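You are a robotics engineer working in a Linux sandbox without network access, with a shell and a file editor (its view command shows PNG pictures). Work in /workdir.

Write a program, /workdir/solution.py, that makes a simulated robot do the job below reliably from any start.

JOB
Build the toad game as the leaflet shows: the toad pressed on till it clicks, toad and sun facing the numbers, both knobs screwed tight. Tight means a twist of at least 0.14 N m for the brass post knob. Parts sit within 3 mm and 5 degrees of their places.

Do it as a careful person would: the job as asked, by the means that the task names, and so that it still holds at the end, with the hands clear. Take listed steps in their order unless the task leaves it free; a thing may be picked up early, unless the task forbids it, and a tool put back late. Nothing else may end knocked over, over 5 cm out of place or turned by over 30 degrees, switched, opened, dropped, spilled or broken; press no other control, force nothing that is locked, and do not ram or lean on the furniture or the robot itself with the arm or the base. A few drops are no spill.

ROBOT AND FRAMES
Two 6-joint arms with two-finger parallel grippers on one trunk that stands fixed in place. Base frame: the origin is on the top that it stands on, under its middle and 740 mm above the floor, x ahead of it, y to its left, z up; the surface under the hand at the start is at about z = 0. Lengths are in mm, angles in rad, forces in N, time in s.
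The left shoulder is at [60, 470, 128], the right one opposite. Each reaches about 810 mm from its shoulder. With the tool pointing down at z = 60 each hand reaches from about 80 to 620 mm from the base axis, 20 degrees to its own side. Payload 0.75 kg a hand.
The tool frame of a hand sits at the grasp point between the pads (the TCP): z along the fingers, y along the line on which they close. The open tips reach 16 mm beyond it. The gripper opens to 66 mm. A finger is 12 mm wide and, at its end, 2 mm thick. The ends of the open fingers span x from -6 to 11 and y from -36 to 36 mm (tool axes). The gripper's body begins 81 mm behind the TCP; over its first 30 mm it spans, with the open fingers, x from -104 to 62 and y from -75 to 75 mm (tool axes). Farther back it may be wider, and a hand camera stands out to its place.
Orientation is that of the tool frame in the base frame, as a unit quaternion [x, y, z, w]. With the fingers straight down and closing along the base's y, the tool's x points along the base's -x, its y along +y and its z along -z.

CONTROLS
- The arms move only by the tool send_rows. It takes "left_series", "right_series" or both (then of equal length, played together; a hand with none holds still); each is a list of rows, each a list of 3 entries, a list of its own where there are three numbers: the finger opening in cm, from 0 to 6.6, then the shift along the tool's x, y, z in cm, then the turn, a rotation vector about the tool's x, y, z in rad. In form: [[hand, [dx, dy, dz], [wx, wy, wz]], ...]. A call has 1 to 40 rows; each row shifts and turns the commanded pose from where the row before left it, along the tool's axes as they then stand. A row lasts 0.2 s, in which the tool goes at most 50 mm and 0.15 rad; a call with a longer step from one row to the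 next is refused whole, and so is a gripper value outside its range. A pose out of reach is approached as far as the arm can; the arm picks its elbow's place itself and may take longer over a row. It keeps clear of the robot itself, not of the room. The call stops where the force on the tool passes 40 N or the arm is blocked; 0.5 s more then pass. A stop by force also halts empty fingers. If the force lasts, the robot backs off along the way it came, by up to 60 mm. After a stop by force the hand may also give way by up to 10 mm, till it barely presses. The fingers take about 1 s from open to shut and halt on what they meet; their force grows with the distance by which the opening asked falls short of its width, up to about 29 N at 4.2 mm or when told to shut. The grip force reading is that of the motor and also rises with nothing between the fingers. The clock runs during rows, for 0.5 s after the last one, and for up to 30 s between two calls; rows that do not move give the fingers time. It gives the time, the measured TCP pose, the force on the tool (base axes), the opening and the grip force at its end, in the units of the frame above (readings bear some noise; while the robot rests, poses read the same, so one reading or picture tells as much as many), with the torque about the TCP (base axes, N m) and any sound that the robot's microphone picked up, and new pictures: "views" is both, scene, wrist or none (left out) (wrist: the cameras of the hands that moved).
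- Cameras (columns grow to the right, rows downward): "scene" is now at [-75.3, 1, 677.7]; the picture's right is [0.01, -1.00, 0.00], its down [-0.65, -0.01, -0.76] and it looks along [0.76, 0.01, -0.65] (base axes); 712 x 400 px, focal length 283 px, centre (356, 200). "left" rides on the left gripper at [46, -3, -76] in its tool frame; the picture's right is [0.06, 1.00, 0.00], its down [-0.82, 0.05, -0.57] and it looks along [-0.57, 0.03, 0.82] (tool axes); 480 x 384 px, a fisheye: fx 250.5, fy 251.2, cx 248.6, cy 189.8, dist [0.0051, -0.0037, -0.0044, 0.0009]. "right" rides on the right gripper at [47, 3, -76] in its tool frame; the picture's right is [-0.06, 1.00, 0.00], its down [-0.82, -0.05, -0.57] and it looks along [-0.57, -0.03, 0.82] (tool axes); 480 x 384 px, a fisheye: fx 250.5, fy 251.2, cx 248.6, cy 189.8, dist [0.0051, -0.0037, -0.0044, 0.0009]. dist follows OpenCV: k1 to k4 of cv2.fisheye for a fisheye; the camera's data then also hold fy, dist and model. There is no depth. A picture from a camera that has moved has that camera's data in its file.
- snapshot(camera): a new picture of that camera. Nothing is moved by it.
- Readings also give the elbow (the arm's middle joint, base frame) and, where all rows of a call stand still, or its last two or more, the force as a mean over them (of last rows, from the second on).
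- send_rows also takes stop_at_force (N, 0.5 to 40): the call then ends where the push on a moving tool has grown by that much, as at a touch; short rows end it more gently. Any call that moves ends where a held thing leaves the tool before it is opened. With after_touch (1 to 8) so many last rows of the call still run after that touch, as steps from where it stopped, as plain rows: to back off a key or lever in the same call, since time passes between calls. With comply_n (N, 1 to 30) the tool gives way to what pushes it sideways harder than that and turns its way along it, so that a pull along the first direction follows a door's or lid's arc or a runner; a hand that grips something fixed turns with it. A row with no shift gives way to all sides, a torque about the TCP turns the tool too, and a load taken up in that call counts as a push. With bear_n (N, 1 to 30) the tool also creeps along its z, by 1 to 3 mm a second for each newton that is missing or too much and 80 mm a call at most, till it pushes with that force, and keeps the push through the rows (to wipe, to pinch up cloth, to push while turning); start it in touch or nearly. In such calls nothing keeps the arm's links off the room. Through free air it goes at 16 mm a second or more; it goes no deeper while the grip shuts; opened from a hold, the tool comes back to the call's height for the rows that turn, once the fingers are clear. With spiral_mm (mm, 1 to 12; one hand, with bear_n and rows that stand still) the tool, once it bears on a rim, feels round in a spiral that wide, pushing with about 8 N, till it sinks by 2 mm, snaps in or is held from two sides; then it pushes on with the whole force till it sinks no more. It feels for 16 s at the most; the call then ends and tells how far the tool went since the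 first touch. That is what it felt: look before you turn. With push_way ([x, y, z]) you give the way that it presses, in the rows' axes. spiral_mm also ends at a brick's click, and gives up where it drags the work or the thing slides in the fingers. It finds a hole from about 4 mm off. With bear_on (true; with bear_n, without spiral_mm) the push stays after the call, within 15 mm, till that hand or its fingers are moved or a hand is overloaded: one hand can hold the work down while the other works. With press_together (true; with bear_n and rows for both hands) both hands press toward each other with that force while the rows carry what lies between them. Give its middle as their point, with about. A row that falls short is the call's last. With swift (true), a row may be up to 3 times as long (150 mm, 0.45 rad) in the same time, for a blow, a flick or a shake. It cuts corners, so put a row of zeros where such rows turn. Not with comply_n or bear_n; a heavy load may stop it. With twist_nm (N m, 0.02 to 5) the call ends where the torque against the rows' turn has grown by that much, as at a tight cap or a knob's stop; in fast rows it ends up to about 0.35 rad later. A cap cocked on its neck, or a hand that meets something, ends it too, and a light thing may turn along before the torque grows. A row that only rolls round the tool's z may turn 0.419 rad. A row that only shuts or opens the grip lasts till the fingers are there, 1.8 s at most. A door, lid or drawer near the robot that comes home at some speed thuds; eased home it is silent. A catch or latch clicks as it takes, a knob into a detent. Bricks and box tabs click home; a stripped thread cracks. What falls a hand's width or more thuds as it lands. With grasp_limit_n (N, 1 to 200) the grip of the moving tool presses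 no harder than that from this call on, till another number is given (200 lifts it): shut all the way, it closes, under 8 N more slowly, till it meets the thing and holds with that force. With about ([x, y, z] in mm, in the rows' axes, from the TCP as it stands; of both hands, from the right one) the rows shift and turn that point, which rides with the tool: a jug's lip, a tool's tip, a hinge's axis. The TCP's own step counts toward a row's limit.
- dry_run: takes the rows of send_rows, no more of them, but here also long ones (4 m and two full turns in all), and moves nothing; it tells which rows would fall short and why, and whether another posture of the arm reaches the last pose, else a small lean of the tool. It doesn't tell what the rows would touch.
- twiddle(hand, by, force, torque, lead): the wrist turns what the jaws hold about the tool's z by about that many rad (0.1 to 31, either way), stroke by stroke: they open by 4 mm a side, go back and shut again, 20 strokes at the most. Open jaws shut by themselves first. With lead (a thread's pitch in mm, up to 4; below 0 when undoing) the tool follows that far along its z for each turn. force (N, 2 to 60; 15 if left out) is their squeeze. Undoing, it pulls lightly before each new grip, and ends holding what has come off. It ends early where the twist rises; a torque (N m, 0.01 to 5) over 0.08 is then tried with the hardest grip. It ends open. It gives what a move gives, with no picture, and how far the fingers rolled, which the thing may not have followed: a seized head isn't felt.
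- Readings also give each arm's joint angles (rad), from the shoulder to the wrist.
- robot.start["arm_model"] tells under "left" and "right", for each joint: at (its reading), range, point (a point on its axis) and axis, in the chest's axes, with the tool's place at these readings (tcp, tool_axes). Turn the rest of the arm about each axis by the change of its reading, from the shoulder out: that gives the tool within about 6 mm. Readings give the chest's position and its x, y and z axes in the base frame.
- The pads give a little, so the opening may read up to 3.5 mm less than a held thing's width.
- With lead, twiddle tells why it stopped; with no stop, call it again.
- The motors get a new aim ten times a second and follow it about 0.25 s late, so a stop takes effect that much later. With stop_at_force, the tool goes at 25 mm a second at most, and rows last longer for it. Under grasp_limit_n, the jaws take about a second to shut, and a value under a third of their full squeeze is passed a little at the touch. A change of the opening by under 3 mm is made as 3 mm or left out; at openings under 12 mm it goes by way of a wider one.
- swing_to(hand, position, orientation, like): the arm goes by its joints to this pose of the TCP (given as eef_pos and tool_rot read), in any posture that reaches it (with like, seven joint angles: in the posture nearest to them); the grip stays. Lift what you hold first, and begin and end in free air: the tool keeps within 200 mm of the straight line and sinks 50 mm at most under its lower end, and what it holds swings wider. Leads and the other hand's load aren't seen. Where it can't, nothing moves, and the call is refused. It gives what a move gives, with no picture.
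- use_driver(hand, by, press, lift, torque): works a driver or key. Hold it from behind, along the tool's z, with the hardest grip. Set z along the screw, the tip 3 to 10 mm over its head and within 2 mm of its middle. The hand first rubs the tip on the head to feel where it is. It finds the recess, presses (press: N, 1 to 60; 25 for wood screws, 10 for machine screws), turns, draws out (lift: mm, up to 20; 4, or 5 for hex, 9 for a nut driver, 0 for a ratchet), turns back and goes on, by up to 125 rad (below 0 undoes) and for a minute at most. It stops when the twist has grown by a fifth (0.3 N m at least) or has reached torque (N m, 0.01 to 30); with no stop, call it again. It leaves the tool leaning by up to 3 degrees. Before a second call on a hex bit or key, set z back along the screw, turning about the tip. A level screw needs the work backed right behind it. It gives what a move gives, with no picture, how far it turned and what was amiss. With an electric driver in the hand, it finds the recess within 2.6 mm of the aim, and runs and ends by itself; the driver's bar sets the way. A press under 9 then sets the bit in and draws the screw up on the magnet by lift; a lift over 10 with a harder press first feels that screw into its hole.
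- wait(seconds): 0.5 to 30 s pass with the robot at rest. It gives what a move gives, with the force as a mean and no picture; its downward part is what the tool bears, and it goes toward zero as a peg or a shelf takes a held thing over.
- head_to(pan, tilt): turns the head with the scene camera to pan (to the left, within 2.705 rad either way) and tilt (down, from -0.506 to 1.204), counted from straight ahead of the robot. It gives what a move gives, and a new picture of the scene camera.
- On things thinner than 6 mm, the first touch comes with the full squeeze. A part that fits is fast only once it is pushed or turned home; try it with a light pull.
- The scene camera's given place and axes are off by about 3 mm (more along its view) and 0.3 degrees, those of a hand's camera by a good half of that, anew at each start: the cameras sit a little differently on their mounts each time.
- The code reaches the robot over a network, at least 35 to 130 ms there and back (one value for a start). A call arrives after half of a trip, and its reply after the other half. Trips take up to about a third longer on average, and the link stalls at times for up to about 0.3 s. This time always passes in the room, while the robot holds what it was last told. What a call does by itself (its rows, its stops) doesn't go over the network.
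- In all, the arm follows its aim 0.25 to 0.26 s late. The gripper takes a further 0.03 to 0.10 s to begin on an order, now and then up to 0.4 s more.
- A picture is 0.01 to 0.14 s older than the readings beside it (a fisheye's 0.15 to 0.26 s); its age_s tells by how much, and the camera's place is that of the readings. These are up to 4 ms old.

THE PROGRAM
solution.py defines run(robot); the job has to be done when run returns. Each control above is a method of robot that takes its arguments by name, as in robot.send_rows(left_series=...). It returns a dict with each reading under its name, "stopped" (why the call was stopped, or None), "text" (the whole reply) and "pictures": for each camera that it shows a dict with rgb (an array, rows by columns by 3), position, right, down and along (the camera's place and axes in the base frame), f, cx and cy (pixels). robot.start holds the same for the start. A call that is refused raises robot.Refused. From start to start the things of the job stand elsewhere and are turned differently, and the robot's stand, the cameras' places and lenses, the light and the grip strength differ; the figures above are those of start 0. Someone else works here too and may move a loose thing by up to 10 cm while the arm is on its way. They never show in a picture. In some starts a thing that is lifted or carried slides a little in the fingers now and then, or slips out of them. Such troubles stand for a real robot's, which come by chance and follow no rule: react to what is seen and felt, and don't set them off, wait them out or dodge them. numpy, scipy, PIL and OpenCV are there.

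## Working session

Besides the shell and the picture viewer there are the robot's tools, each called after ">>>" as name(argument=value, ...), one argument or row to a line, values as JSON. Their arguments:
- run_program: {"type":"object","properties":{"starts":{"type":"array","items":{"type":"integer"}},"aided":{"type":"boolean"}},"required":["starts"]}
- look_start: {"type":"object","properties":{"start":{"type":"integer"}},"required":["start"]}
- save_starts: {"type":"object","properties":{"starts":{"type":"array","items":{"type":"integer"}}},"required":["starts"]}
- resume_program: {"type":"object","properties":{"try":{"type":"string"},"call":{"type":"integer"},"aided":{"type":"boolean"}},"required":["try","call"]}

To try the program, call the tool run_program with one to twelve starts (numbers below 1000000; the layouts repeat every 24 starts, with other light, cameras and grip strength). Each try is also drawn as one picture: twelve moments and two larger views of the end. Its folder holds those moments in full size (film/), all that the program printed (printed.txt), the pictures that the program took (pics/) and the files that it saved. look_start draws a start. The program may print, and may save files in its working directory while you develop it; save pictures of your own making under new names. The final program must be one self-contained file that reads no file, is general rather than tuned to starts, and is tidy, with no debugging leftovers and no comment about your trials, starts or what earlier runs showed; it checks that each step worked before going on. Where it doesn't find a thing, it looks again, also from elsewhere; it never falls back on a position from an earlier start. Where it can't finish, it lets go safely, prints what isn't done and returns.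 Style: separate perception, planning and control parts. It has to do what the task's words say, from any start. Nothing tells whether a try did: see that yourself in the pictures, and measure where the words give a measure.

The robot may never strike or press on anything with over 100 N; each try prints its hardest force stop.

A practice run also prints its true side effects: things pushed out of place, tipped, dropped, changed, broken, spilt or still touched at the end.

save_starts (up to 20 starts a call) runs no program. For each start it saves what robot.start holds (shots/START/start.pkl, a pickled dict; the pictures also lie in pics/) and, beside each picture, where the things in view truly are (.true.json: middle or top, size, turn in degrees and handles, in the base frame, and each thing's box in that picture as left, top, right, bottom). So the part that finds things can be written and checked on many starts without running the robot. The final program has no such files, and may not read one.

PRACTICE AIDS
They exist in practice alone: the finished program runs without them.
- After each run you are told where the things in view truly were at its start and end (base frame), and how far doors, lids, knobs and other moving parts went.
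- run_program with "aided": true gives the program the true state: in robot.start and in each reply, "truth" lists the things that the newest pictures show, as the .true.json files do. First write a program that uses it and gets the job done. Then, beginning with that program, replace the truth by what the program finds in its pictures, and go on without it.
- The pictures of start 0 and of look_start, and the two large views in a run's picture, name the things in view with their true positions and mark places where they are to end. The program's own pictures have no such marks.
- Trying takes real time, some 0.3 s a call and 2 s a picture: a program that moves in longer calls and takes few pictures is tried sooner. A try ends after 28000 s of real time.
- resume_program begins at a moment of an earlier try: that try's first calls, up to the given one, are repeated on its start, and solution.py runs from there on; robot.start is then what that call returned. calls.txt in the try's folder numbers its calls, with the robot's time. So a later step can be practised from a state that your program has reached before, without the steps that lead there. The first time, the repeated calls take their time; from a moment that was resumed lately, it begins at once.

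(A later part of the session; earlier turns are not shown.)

```bash
cd /workdir; cat src/i_skills.py | head -330
```

```text
# =============================================================================
# CONTROL: skills, which join planning, motion and looking
# =============================================================================
class Skills:
    """The moves that all skills build on."""

    def __init__(self, station, planner):
        self.station, self.planner, self.scene, self.arms = station, planner, station.scene, station.arms

    def travel(self, arm, goal, make_room=True):
        """Takes an arm to a posture by a free path; the other arm is parked if it is in the way."""
        if arm.adrift:
            self.station.recentre(arm)
        path = self.planner.path(arm, goal)
        if path is None and make_room:
            self.park(self.planner.other(arm))
            path = self.planner.path(arm, goal)
        if path is None:
            raise Trouble(f"the {arm.side} arm finds no free path")
        if joint_distance(arm.posture, goal) > 150:
            arm.unlearn()
        stopped = self.station.follow({arm: np.vstack([joint_line(a, b) for a, b in zip(path, path[1:])])})
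        if stopped or joint_distance(arm.posture, goal) > 60:
            arm.adrift = True
            raise Trouble(f"the {arm.side} arm was stopped on its way")

    def park(self, arm):
        rest = arm.linkage.joints(shift(300, arm.linkage.shoulder[1], 240) @ turn(EY, math.pi))
        if joint_distance(rest, arm.posture) > 30:
            self.travel(arm, rest, make_room=False)

    def make_room(self, arm, poses, gap):
        """Parks the other arm if it is empty and nearer than a gap to where this one is to go."""
        other = self.planner.other(arm)
        if other.load is None and self.planner.elbow_room(arm, poses) < gap:
            self.park(other)

    def approach(self, arm, T, *later):
        """Takes a hand to a pose from which it will go straight on to later ones."""
        self.make_room(arm, later, 16)
        self.travel(arm, arm.posture_for(T))

    def glide_to(self, arm, T, pace=16.0):
        self.make_room(arm, [T], min(5, self.planner.elbow_room(arm, [arm.T]) - 1))
        if self.station.follow({arm: self.station.line(arm, T)}, pace):
            raise Trouble(f"the {arm.side} hand met something")

    def open_wide(self, arm):
        """Takes the fingers of an empty hand out of its camera's way."""
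        if arm.load is None and arm.asked < OPEN and self.planner.obstacles(arm).clearance(Figure(arm.linkage, OPEN), arm.posture)[0] > 4:
            self.station.set_fingers([arm], OPEN)

    def look_at(self, arm, thing, target, views, count=1, later=()):
        """Adds views of a thing, from new sides of a point, to earlier ones, if the arm gets there."""
        self.open_wide(arm)
        for posture in self.planner.watch_posts(arm, thing, target, views, count, later):
            self.travel(arm, posture, make_room=not thing.held)
            views.append(self.station.look(arm))
            self.scene.refine(views, COARSE_FIT)

    def let_go(self, arm, spot=None):
        """Opens a hand and draws it back; its load stays on a spot, or with the other hand."""
        thing, arm.load = arm.load, None
        if spot is not None:
            thing.pass_to(spot.base, LEANING)
        self.station.relax(arm)
        self.station.set_fingers([arm], min(max(arm.asked, arm.opening + 14 * (arm.asked == 0)), OPEN))
        self.glide_to(arm, arm.T @ shift(z=-BACK_OFF))

    def withdraw(self, arm):
        """Takes a hand out from among the things, after something has gone wrong."""
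        if arm.load is not None:
            self.station.relax(arm)
            if self.planner.obstacles().clearance(arm.figure(), arm.posture)[0] < 8:
                self.glide_to(arm, moved(arm.T, self.planner.rise(arm) * EZ), pace=8.0)
        elif arm.asked == 0 or self.planner.obstacles(arm).clearance(arm.figure(), arm.posture)[0] < 12:
            self.let_go(arm)


class Scout(Skills):
    """Finds the things."""
    HEAD_TILT = 0.93

    def survey(self):
        """Finds the large things, learns the robot's own errors from them, and looks for the small ones; returns all parts."""
        views = self.calibrate(self.overview())
        parts = self.scene.all("deck", *RACKS)
        for kinds in (("toad", "wheel", "knob", "knob"), ("bridge", "bridge")):
            area, things = HAUNTS[kinds[0]], [Thing(kind) for kind in kinds]
            near = [view for view in views if view.shows_well(self.scene.spots(*area, 20)).mean() > 0.2]
            for thing in self.seek(things, area, near):
                thing.put(shift(*np.mean(area, axis=1)))
            parts += things
        return parts

    def overview(self):
        """Finds the large things in a view of the scene camera; if that fails, with the arms aside and the head turned otherwise."""
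        for pan, tilt in ((0.0, 0.0), (0.0, -0.08), (0.12, 0.05), (-0.12, 0.05)):
            self.station.order("head_to", pan=pan, tilt=self.HEAD_TILT + tilt)
            view = self.station.look()
            try:
                self.scene.find_large_things(view)
                return view
            except Trouble as trouble:
                print(f"Trouble: {trouble}.")
            for arm in self.arms:
                self.travel(arm, arm.linkage.joints(shift(250, arm.linkage.shoulder[1], 340) @ turn(EY, math.pi)))
        raise Trouble("the large things were not found")

    def calibrate(self, overview):
        """Finds the errors of the joint readings and of the cameras' places from views of the large things."""
        views, cabinet = [overview], self.scene.one("cabinet")
        loose = {thing.link: FLAT for thing in self.scene.all(*FURNITURE)}
        loose[overview.chain[1]] = (4.0, 0.4)
        for arm, tray in zip(self.arms, self.scene.all("board tray") + self.scene.all("deck")):
            loose.update({link: (1e-3, 3 * axis + 1e-4) for link, axis in zip(arm.errors, JOINT_AXES)})
            loose[arm.mount] = (0.45, 0.2)
            visited = []
            for landmark in (cabinet, cabinet, cabinet, tray, tray):
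                visited.append(self.planner.viewpoint(arm, landmark, visited))
                self.travel(arm, visited[-1])
                view = self.station.look(arm)
                view.free = {arm.drift: (arm.DRIFT_MM, arm.DRIFT_DEG)}
                arm.drift.set(np.eye(4))
                if self.scene.orient(view, landmark, arm.drift, 9 if len(visited) < 4 else 5) > 0.6:
                    views.append(view)
                    if landmark is cabinet:
                        self.scene.locate(cabinet, views[1:], combos(cabinet.T, turns(EZ, 180)), SETTLED, keep=2)
                    self.scene.refine(views, COARSE_FIT[2:], loose)
            if sum(arm.mount in view.chain for view in views) < 3:
                raise Trouble(f"the {arm.side} hand's camera does not show the things as expected")
        self.station.head.set(overview.chain[1].T)
        return views

    def seek(self, things, area, views=(), fallen=False, looks=4):
        """Looks over an area, from more and more places, till some things are found; returns those that are not."""
        views, missing, unseen = list(views), list(things), self.scene.spots(*area, 20)
        for _ in range(looks):
            for view in views:
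                unseen = unseen[~view.shows_well(unseen)]
            unseen = unseen if len(unseen) > 5 else self.scene.spots(*area, 20)
            arm = self.arms[int(unseen[:, 1].mean() < 0)]
            posture = self.planner.outlook(arm, unseen)
            if posture is None or not missing:
                break
            self.open_wide(arm)
            self.travel(arm, posture)
            views.append(self.station.look(arm))
            self.scene.refine(views[-1:], COARSE_FIT)
            missing = [thing for thing in missing if not self.discover(thing, area, views, fallen)]
        return missing

    def discover(self, thing, area, views, fallen):
        """Searches views for a thing; one that may lie anyhow has to show in a close view too."""
        found = self.scene.search(thing, views, self.scene.spots(*area, 5), fallen)
        if found and fallen:
            try:
                self.look_at(self.arms[int(thing.middle[1] < 0)], thing, thing.middle, views)
            finally:
                self.scene.forget(thing)
            found = self.scene.search(thing, views, self.scene.spots(*area, 5), fallen)
        return found

    def find_again(self, thing):
        """Looks for a lost thing round the place where it was last, and then all over the table."""
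        near = np.clip(thing.middle[:2, None] + (-130, 130), TABLE[:, :1], TABLE[:, 1:])
        tiles = itertools.product(*(zip(cuts, cuts[1:]) for cuts in (np.linspace(*TABLE[0], 3), np.linspace(*TABLE[1], 5))))
        areas = [near, *sorted(tiles, key=lambda tile: norm(np.mean(tile, axis=1) - thing.middle[:2]))]
        for k, area in enumerate(areas):
            if not self.seek([thing], area, [] if thing.kind in SMALL else [self.station.look()], True, 2 if k else 4):
                return
        raise Trouble(f"the {thing.kind} was not found")

    def check_table(self):
        """Makes sure that the large things stand where they are thought to, and finds those again that do not."""
        def doubtful(view):
            self.scene.refine([view], COARSE_FIT)
            return [thing for thing in self.scene.all(*FURNITURE, "leaflet")
                    if self.scene.evidence([view], thing)[0] < (0.75 if thing.kind == "cabinet" else 0.5)]

        if doubtful(self.station.look()):
            for arm in self.arms:
                self.park(arm)
            view = self.station.look()
            for thing in doubtful(view):
                if not self.scene.find_near(thing, view) and thing.kind == "cabinet":
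                    raise Trouble("the cabinet was lost from sight")


class Hauler(Skills):
    """Slides the cabinet over the table."""
    MOST_LEAD, MOST_CREEP = np.array([25, 25, 0, 0, 0, 14 * DEG]), 10.0

    def haul(self, track):
        """Moves the hands, which hold the cabinet, along a track, led by as much as it trails, till a post has crept in the fingers."""
        station, cabinet = self.station, self.scene.one("cabinet")
        planned = [inv(track[0]) @ arm.linkage.tool(arm.posture) for arm in self.arms]
        holds = first = np.array([inv(cabinet.T) @ arm.T for arm in self.arms])
        course, lead = track[:1], np.zeros(6)
        for stretch in np.array_split(track[1:], math.ceil((len(track) - 1) / 4)):
            course = np.vstack([course[-1:], stretch @ step_pose(lead)])
            stopped = station.follow({arm: arm.linkage.joints(course @ hold, limited=False) for arm, hold in zip(self.arms, planned)}, 16, free=False)
            middle = blend(*[arm.T for arm in self.arms] @ inv(holds), 0.5)
            cabinet.put(flat(*middle[:2, 3], yaw_of(middle)))
            self.scene.refine([station.look(arm) for arm in self.arms], COARSE_FIT, {cabinet.link: FLAT})
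            holds = np.array([inv(cabinet.T) @ arm.T for arm in self.arms])
            lead = np.clip(lead + 0.8 * step_between(cabinet.T, stretch[-1]), -self.MOST_LEAD, self.MOST_LEAD)
            if stopped or np.abs(holds - first)[:, :2, 3].max() > self.MOST_CREEP:
                break
        for arm in self.arms:
            station.recentre(arm)

    def drag(self, track, grips):
        """Slides the cabinet along a track by two of its posts."""
        station, cabinet = self.station, self.scene.one("cabinet")
        hands = list(zip(self.arms, grips))
        station.set_fingers(self.arms, POST_OPENING)
        for arm, grip in hands:
            self.travel(arm, arm.posture_for(moved(cabinet.T @ grip, POST_RISE * EZ)))
        views = [station.look(arm) for arm in self.arms]
        self.scene.refine(views, COARSE_FIT)
        if self.scene.evidence(views, cabinet)[0] < 0.55:
            return
        for rise in (POST_RISE - 5, POST_RISE - 15, 0):
            goals = {arm: arm.posture_for(moved(cabinet.T @ grip, rise * EZ)) for arm, grip in hands}
            stopped = station.follow({arm: np.linspace(arm.posture, goal, 8) for arm, goal in goals.items()}, 12)
            if stopped or rise == 0 and any(gap_between(arm.linkage.tool(goal), arm.linkage.tool(arm.posture))[0] > 8 for arm, goal in goals.items()):
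                raise Trouble("a hand met the cabinet")
        station.set_fingers(self.arms, 0)
        if all(17 < arm.opening < 30 for arm in self.arms):
            self.haul(track)
        station.set_fingers(self.arms, POST_OPENING)
        station.follow({arm: np.linspace(arm.posture, arm.posture_for(moved(arm.T, POST_RISE * EZ)), 8) for arm in self.arms}, 16)

    def place_cabinet(self, goal):
        """Slides the cabinet to a pose, in as many pulls as that takes."""
        cabinet = self.scene.one("cabinet")
        for _ in range(10):
            distance, angle = gap_between(cabinet.T, goal)
            if distance < 9 and angle < 4 * DEG:
                return
            self.drag(*self.planner.next_pull(goal))
            view = self.station.look()
            if not self.scene.find_near(cabinet, view):
                raise Trouble("the cabinet was lost from sight")
            self.scene.refine([view], COARSE_FIT, {thing.link: FLAT for thing in self.scene.all(*FURNITURE)})
        raise Trouble("the cabinet did not come to its place")


class Fitter(Skills):
    """Takes the parts and builds them in."""
    ASIDES = np.array([(0, 0, 0)] * 2 + [(side * x, side * y, 0) for x, y in ((0, 0.9), (0.9, 0.4), (0, 1.8), (1.8, -0.4)) for side in SIGNS])
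    SURE_EDGES = {"toad": 0.6, "wheel": 0.72, "bridge": 0.72, "knob": 0.72}

    def check_sight(self, thing, views):
        """Fits a thing, and what is round it, to new views; it must show about where it is thought to be."""
        self.scene.refine(views, COARSE_FIT)
        edges = self.scene.evidence(views, thing)[0]
        if edges < (0.75 if thing.held else self.SURE_EDGES.get(thing.kind, 0)):
            (self.scene.find_in_hand if thing.held else self.scene.find_close_by)(thing, views)
            self.scene.refine(views, FINE_FIT if thing.held else COARSE_FIT[1:])
        edges, colours = self.scene.evidence(views, thing)
        return edges > 0.5 and edges + 0.5 * colours > 0.72

    def miss(self, thing, what):
        """The trouble with a thing that was not there to be taken; one that lies about counts as lost."""
        if not thing.held:
            self.scene.forget(thing)
        return Trouble(f"the {thing.kind} {what}")

    def take(self, thing, hold):
        """Closes a hand on a thing, looking at it twice on the way in."""
        arm, grasp, station, views = hold.arm, hold.grasp, self.station, []
        planned = thing.T @ grasp.pose
        station.set_fingers([arm], grasp.gape)
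        self.approach(arm, planned @ shift(z=-BACK_OFF), planned)
        for back in (22, 0):
            views.append(station.look(arm))
            if not self.check_sight(thing, views) or not self.scene.evidence(views[-1:], thing)[0] > 0.4:
                raise self.miss(thing, "is not where it was")
            distance, angle = gap_between(planned, thing.T @ grasp.pose)
            if angle > 16 * DEG or distance > 12 and thing.kind in SMALL and not thing.held:
                raise Trouble(f"the {thing.kind} lies otherwise than planned")
            miss = station.settle(arm, thing.T @ grasp.pose @ shift(z=-back), tolerance=1.5 if back else 0.8, tries=1 if back else 4)
        if miss > station.BLOCKED_MM:
            thing.failed_grasps.append(grasp.pose)
            raise Trouble(f"the hand did not get round the {thing.kind}")
        station.set_fingers([arm], 0)
        if not 0.7 * grasp.width - 1.2 < arm.opening < grasp.width + 7:
            thing.failed_grasps.append(grasp.pose)
            station.set_fingers([arm], max(grasp.gape, min(arm.opening + 8, OPEN)))
            self.let_go(arm)
            raise self.miss(thing, "was not gripped")
        aside = (arm.T @ shift(y=apply(inv(arm.T) @ thing.T @ grasp.pose, PAD)[1]))[:3, 3] - arm.T[:3, 3]
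        thing.put(moved(thing.T, -aside))
        thing.pass_to(Grip(arm), FAST)
        thing.carrier.square_up(thing)
        arm.load = thing

    def lift(self, arm):
        """Raises a hand straight up, till what it holds is clear of everything."""
        self.glide_to(arm, moved(arm.T, self.planner.rise(arm) * EZ))
        self.check_sight(arm.load, [self.station.look(arm)])

    def lower(self, thing, T, pace=4.0):
        """Lets a held thing down slowly, to where it may touch."""
        arm = thing.carrier.arm
        thing.carrier.renew()
        if self.station.follow({arm: self.station.line(arm, T)}, pace, free=False, exact=True):
            raise Trouble(f"the {thing.kind} was stopped on its way down")

    def check_room(self, thing, spot):
        """Makes sure that the hand can still bring a thing, as it now sits in the fingers, down on a spot."""
        arm, T = thing.carrier.arm, spot.tool(thing, 0)
        if not self.planner.has_room(arm, T) or self.planner.elbow_room(arm, [T]) < 0:
            raise Trouble(f"the {thing.kind} sits askew in the hand")

    def rest(self, thing, ground):
        """Sets a held thing down."""
        arm = thing.carrier.arm
        self.approach(arm, ground.tool(thing, LIFT), ground.tool(thing, 0))
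        self.observe(thing, ground, LIFT, count=1)
        self.check_room(thing, ground)
        self.station.settle(arm, ground.tool(thing, 8), tolerance=1.5, tries=2)
        self.lower(thing, ground.tool(thing, -2.5))
        self.let_go(arm, ground)
        thing.put(moved(ground.T, (thing.middle - apply(ground.T, thing.shape.centre)) * (1, 1, 0)))
        self.scene.set_down(thing)

    def put_away(self, arm):
```

```bash
cd /workdir; sed -n 330,560p src/i_skills.py; cat src/j_job.py
```

```text
    def put_away(self, arm):
        """Lets a load down on the bare table, as far as the hand gets, and lets go; how it then lies is not known."""
        thing, spot = arm.load, self.planner.free_spot(arm)
        height = next((height for height in span(0, 60, 3) if self.planner.has_room(arm, spot.tool(thing, height - 6))), 60)
        self.approach(arm, spot.tool(thing, height + LIFT), spot.tool(thing, height))
        self.glide_to(arm, spot.tool(thing, height), pace=6.0)
        self.scene.forget(thing)
        self.let_go(arm)

    def recover(self, arm):
        """Takes a hand clear after a trouble; a small thing that gives trouble again and again is set down, to be taken anew."""
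        self.withdraw(arm)
        if arm.load is not None and arm.load.kind in SMALL:
            arm.load.carrier.troubles += 1
            if arm.load.carrier.troubles >= 3:
                self.put_away(arm)

    def hand_over(self, thing, T, taker):
        giver = thing.carrier.arm
        self.travel(giver, giver.posture_for(T @ inv(thing.in_hand)))
        self.take(thing, taker)
        self.let_go(giver)

    def observe(self, thing, spot, height, count=2):
        """Views of a held thing over its place: through its own hand's camera, and through the other's from so many sides."""
        arm = thing.carrier.arm
        views = [self.station.look(arm)]
        self.check_sight(thing, views)
        later = [arm.posture_for(spot.tool(thing, 0) @ shift(z=-back)) for back in (0, BACK_OFF)]
        self.look_at(self.planner.other(arm), thing, apply(spot.T, height * EZ), views, count, later)
        if not self.check_sight(thing, views):
            raise Trouble(f"the {thing.kind} has shifted in the hand")
        if spot.base is not None and self.scene.evidence(views, spot.base)[0] < 0.45:
            raise Trouble(f"the {spot.base.kind} is not where it was")
        return views

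    def watch(self, thing, earlier=()):
        """Looks through both hands' cameras, and fits what shows to these and to earlier views; returns the views that hold."""
        views = [self.station.look(arm) for arm in self.arms]
        self.scene.refine([*earlier, *views], COARSE_FIT[1:])
        if not thing.held or self.scene.evidence(views, thing)[0] > 0.48:
            return [*earlier, *views]
        if not self.check_sight(thing, views):
            raise Trouble(f"the {thing.kind} has shifted in the hand")
        return views

    def aim(self, thing, spot, height, views, aside):
        """Brings a held thing to a height over its place, as the cameras see it; returns the views so far."""
        for _ in range(4):
            self.check_room(thing, spot)
            self.station.settle(thing.carrier.arm, spot.tool(thing, height, aside), tolerance=0.55, tries=6)
            views = self.watch(thing, views)
            if np.abs(spot.misses(thing)[:, :2] - aside[:2]).max() < 0.9:
                break
        return views

    def pass_lip(self, thing, spot, lip, views):
        """Lowers a held thing past a height at which it may catch; where it does, it is raised and aimed anew."""
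        arm = thing.carrier.arm
        for attempt, aside in enumerate(self.ASIDES):
            views = self.aim(thing, spot, lip + 3, views, aside)
            self.lower(thing, spot.tool(thing, lip - 7, aside))
            views = self.watch(thing)
            if spot.misses(thing)[:, 2].max() < lip - 3.5:
                return views
            self.glide_to(arm, moved(arm.T, (lip + 6 - spot.misses(thing)[:, 2].min()) * EZ), pace=8.0)
            if attempt % 2:
                views = self.observe(thing, spot, lip + 5)
        raise Trouble(f"the {thing.kind} does not go in")

    def insert(self, thing, spot, lips):
        """Brings a held thing into its place, past the heights at which it may catch."""
        arm = thing.carrier.arm
        self.approach(arm, spot.tool(thing, lips[0] + 15), spot.tool(thing, 0))
        self.station.settle(arm, spot.tool(thing, lips[0] + 15), tolerance=1.5, tries=3)
        views = self.observe(thing, spot, lips[0] + 5)
        for lip in lips:
            views = self.pass_lip(thing, spot, lip, views)
        home = spot.tool(thing, 3.0 if thing.kind == "knob" else -2.5)
        if thing.kind == "wheel":  # Its play in the forks makes up for that of the deck in the cabinet.
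            home = moved(home, 0.7 * (self.scene.one("cabinet").T - spot.base.T)[:3, 3] * (1, 1, 0))
        self.lower(thing, home, pace=6.0)
        if spot.misses(thing)[:, 2].max() > 11:
            raise Trouble(f"the {thing.kind} stuck on its way in")

    def check_seat(self, thing, spot):
        """Looks whether a part that was let go sits in its place; it is then taken as built in."""
        views = self.watch(thing)
        self.scene.locate(thing, views, np.array([thing.T, spot.T]), LEANING, keep=2)
        if not self.check_sight(thing, views):
            raise self.miss(thing, "is not where it was let go")
        if not spot.seats(thing):
            raise Trouble(f"the {thing.kind} does not sit in its place")
        thing.pin(Spot(spot.base, thing.T) if thing.kind == "wheel" else spot)

    def fetch(self, thing, step, place, bearer=None):
        """Gets a part, by whatever legs that takes, into a hand that can put it into a place, or into a bearer's; returns the spot."""
        base, last_way = self.scene.one(step.base), None
        for _ in range(12):
            route = Router(self.planner, thing).route(base.T @ place, step.lips[0], last_way)
            if not thing.held:
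                hold = route.hold if route.cost < math.inf else Router(self.planner, thing, tight_grasps(thing.kind, self.planner.random)).any_hold()
                if hold is None:
                    raise self.miss(thing, "lies where no hand gets at it")
                self.take(thing, hold)
                self.lift(hold.arm)
                continue
            if route.cost == math.inf:
                self.put_away(thing.carrier.arm)
                raise Trouble(f"there is no way to bring the {thing.kind} to its place")
            if route.way == "fit" or route.way == "rest" and route.hold.arm is bearer:
                return Spot(base, thing.stand_for(route.target))
            if route.way == "rest":
                T = thing.stand_for(route.target)
                self.rest(thing, Spot(self.scene.ground(T[None, :3, 3])[1][0], T))
            else:
                self.hand_over(thing, route.target, route.taker)
            last_way = route.way
        raise Trouble(f"the {thing.kind} did not get into a hand that can fit it")


class Fastener(Skills):
    """Presses the toad on and screws the knobs down."""
    KNOB_GAPE, KNOB_GRIP_Z, THREAD_Z, FLAT_TO_FLAT = 38.0, 20.5, 6.0, 45 * DEG
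    TIGHT_NM, HELD_DOWN_N = 0.21, 9.0

    def __init__(self, station, planner):
        super().__init__(station, planner)
        self.vain_presses = 0

    def clicked(self):
        return any(word in self.station.sounds for word in ("snap", "click"))

    def press_toad(self, toad):
        """Presses on the toad's back with the fingertips till it clicks; harder, once that has failed twice."""
        station = self.station
        arm, tool = self.planner.press_post(toad)
        station.set_fingers([arm], 24)
        self.approach(arm, toad.T @ shift(z=30) @ tool, toad.T @ tool)
        self.scene.refine([station.look(arm)], COARSE_FIT)
        station.settle(arm, toad.T @ tool, tolerance=1.0, tries=4)
        station.bear(arm, 30)
        for depth in (26, 34, 42) if self.vain_presses >= 2 else ():
            if not self.clicked():
                station.relax(arm)
                station.follow({arm: station.line(arm, moved(arm.T, -depth * EZ))}, 3.0, free=False)
        station.relax(arm)
        station.set_fingers([arm], 40)
        self.glide_to(arm, moved(arm.T, 35 * EZ))
        if not self.clicked():
            self.vain_presses += 1
            raise Trouble("the toad did not click")
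        print("The toad has clicked.")

    @staticmethod
    def thread(knob, spot, height):
        """Takes a knob as standing on its stud, at a height."""
        knob.pass_to(spot.base, THREADED)
        knob.put(spot.T @ shift(z=height))

    def start_knob(self, knob, spot):
        """Presses a knob, which is held on its stud, down and turns it; opens the hand once a light pull shows that the thread has taken."""
        arm, station = knob.carrier.arm, self.station
        angles = np.linspace(0, min(self.planner.roll_room(arm, knob, self.KNOB_GAPE)[1], 2.0), 14)
        axis = inv(arm.T) @ spot.T
        station.play({arm: arm.commanded @ axis @ shift(z=-2.5) @ turn(EZ, -angles) @ inv(axis)}, twist_nm=0.15)
        station.relax(arm)
        height = arm.T[2, 3]
        station.follow({arm: station.line(arm, moved(arm.T, 4.5 * EZ))}, 3.0, free=False)
        if arm.T[2, 3] > height + 2.6 and arm.force[2] > -self.HELD_DOWN_N:
            station.roll(arm, -angles[-1] - 0.2, 0.2)
            raise Trouble("the knob's thread did not take")
        station.relax(arm)
        arm.load = None
        self.thread(knob, spot, self.THREAD_Z)
        station.set_fingers([arm], self.KNOB_GAPE)

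    def tighten(self, arm, knob):
        """Turns on in small steps, at most from one of the knob's flats to the next; returns whether the twist rose to that of a tight knob."""
        self.station.relax(arm)
        readings = 0
        for _ in span(0, min(self.planner.roll_room(arm, knob, self.KNOB_GAPE)[1] + 0.1, self.FLAT_TO_FLAT), 0.03):
            self.station.roll(arm, 0.03, 0.03)
            readings = readings + 1 if arm.twist > self.TIGHT_NM else 0
            if readings == 2:
                print(f"The knob stands a twist of {arm.twist:.2f} N m.")
                return True
        return False

    def stroke(self, arm, knob, spot, gently):
        """Turns the open hand back, by only one flat of the knob for a gentle stroke, grips anew and turns on; returns whether it became tight."""
        station = self.station
        station.roll(arm, -min(self.planner.roll_room(arm, knob, self.KNOB_GAPE)[0], self.FLAT_TO_FLAT + 0.1 if gently else math.inf), 0.41)
        views = [station.look(arm)]
        self.scene.refine(views, COARSE_FIT)
        if self.scene.evidence(views, knob)[0] < 0.4:
            self.scene.forget(knob)
            raise Trouble("the knob is not on its stud")
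        height, down = spot.misses(knob)[0, 2], turn(EY, math.pi)
        station.settle(arm, knob.T @ flat(0, 0, yaw_of(inv(knob.T) @ arm.T @ down), self.KNOB_GRIP_Z) @ down, tolerance=1.2, tries=2)
        station.set_fingers([arm], 0)
        if not 20 < arm.opening < 30:
            raise Trouble("the knob was not gripped")
        station.relax(arm)
        if height > self.THREAD_Z - 0.5:
            station.play({arm: [arm.commanded @ shift(z=3)]})
        room = self.planner.roll_room(arm, knob, self.KNOB_GAPE)[1] - 0.3
        stopped = station.roll(arm, *((0.4, 0.04) if gently else (room, 0.3 if height > 3 else 0.15)), twist_nm=0.12)
        tight = bool(stopped) and self.tighten(arm, knob)
        station.relax(arm)
        station.set_fingers([arm], self.KNOB_GAPE)
        return tight and height < 2.8

    def screw(self, knob, spot):
        """Screws a knob that stands on its stud down, till it has proved tight in two grips running."""
        arm = self.arms[int(spot.T[1, 3] < self.scene.one("cabinet").T[1, 3])]
        self.park(self.planner.other(arm))
        if norm(apply(inv(knob.T), arm.T[:3, 3]) - self.KNOB_GRIP_Z * EZ) > 15:
            tools = combos(knob.T, shift(z=self.KNOB_GRIP_Z + BACK_OFF), turns(EZ, 30), turn(EY, math.pi))
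            tool = tools[np.nanargmin(np.abs(arm.linkage.joints(tools)[:, 5]))]
            self.station.set_fingers([arm], self.KNOB_GAPE)
            self.travel(arm, arm.posture_for(tool))
            self.scene.refine([self.station.look(arm)], COARSE_FIT)
            self.glide_to(arm, tool @ shift(z=BACK_OFF - 6))
        tight = False
        for _ in range(14):
            was_tight, tight = tight, self.stroke(arm, knob, spot, gently=tight)
            if was_tight and tight:
                knob.pin(spot)
                return self.let_go(arm)
        raise Trouble("the knob did not become tight")
# =============================================================================
# THE JOB
# =============================================================================
class Job:
    """The leaflet's steps in their order, each tried again when something goes wrong."""
    ATTEMPTS = 10

    def __init__(self, station, planner):
        self.scene, self.station, self.planner = station.scene, station, planner
        self.scout, self.hauler, self.fitter, self.fastener = (skills(station, planner) for skills in (Scout, Hauler, Fitter, Fastener))
        self.parts, self.site, self.unfastened = [], None, None
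        self.open_places = {step.kind: list(step.places) for step in STEPS}

    def persist(self, action, *arguments):
        """Tries an action till it works; after each trouble, or a calculation without a solution, the hands are taken clear first."""
        for attempt in range(self.ATTEMPTS):
            try:
                for arm in sorted(self.station.arms, key=lambda arm: arm.load is not None) if attempt else ():
                    self.fitter.recover(arm)
                return action(*arguments)
            except (Trouble, ValueError) as trouble:
                print(f"Trouble: {trouble}.")
        raise Trouble("there were too many troubles with one step")

    def survey(self):
        self.parts = self.scout.survey()
        self.site = self.planner.work_site()

    def set_cabinet(self):
        self.scout.check_table()
        self.hauler.place_cabinet(self.site)

    def choose(self, step):
        """The part and the place of a step that are easiest to bring together now."""
        def cost(pair):
            spot = Spot(base, base.T @ pair[1])
            return 0.0 if spot.seats(pair[0]) else Router(self.planner, pair[0]).route(spot.T, step.lips[0]).cost

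        loose = [part for part in self.parts if part.kind == step.kind and not part.link.pinned]
        for part in loose:
            if part not in self.scene.things:
                self.scout.find_again(part)
        base = self.scene.one(step.base)
        pairs = list(itertools.product([part for part in loose if part.held] or loose, self.open_places[step.kind]))
        return min(pairs, key=cost) if len(pairs) > 1 else pairs[0]

    def put_in(self, step):
        """Puts one more part of a step into its place, unless it has dropped in there, and lets go of it."""
        distance, angle = gap_between(self.scene.one("cabinet").T, self.site)
        if (distance > 25 or angle > 10 * DEG) and self.open_places["sun board"] and not any(arm.load for arm in self.station.arms):
            self.hauler.place_cabinet(self.site)
        part, place = self.choose(step)
        base, self.station.sounds = self.scene.one(step.base), ""
        spot = Spot(base, base.T @ place)
        if part.held or not spot.seats(part):
            spot = self.fitter.fetch(part, step, place)
            self.fitter.insert(part, spot, step.lips)
            if step.kind == "knob":
                self.fastener.start_knob(part, spot)
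            else:
                self.fitter.let_go(part.carrier.arm, spot)
        if step.kind == "knob":
            self.fastener.thread(part, spot, spot.misses(part)[0, 2])
        else:
            self.fitter.check_seat(part, spot)
        self.unfastened = part, spot, place

    def build_in(self, step):
        """Builds in one more part of a step; a part that is in its place already only has to be made fast."""
        self.scout.check_table()
        if self.unfastened is None or self.unfastened[0] not in self.scene.things:
            self.unfastened = None
            self.put_in(step)
        part, spot, place = self.unfastened
        if step.kind == "toad":
            self.fastener.press_toad(part)
        elif step.kind == "knob":
            self.fastener.screw(part, spot)
        self.open_places[step.kind] = [other for other in self.open_places[step.kind] if other is not place]
        self.unfastened = None
        print(f"Built in: {step.kind}.")

    def ferry(self, knob):
        """Takes a knob over the bare deck to the left arm's side, for later the boards stand in the way."""
        self.scout.check_table()
        if knob not in self.scene.things:
            self.scout.find_again(knob)
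        self.fitter.fetch(knob, STEPS[-1], STEPS[-1].places[0], bearer=self.station.arms[0])
        self.fitter.rest(knob, self.planner.free_spot(knob.carrier.arm))

    def take_step(self, step):
        if step.kind == "toad":
            knobs, shoulder = [part for part in self.parts if part.kind == "knob"], self.station.arms[1].linkage.shoulder
            self.persist(self.ferry, max(knobs, key=lambda knob: norm(knob.middle - shoulder)))
        while self.open_places[step.kind]:
            self.persist(self.build_in, step)

    def build(self):
        self.persist(self.survey)
        self.persist(self.set_cabinet)
        for step in STEPS:
            self.take_step(step)

    def clear_hands(self):
        """Sets down what is held, and takes both arms aside."""
        for arm in self.station.arms:
            self.fitter.withdraw(arm)
            if arm.load is not None:
                self.fitter.put_away(arm)
        for arm in self.station.arms:
            self.fitter.park(arm)


def run(robot):
    station = Station(robot, Scene())
    job = Job(station, Planner(station.scene, station.arms))
    for action in (job.build, functools.partial(job.persist, job.clear_hands)):
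        try:
            action()
        except Trouble as trouble:
            print(f"Stopped: {trouble}.")
    undone = [f"{len(places)} x {kind}" for kind, places in job.open_places.items() if places]
    print("Not done: " + ", ".join(undone) + "." if undone else "The toad game is built.")
```

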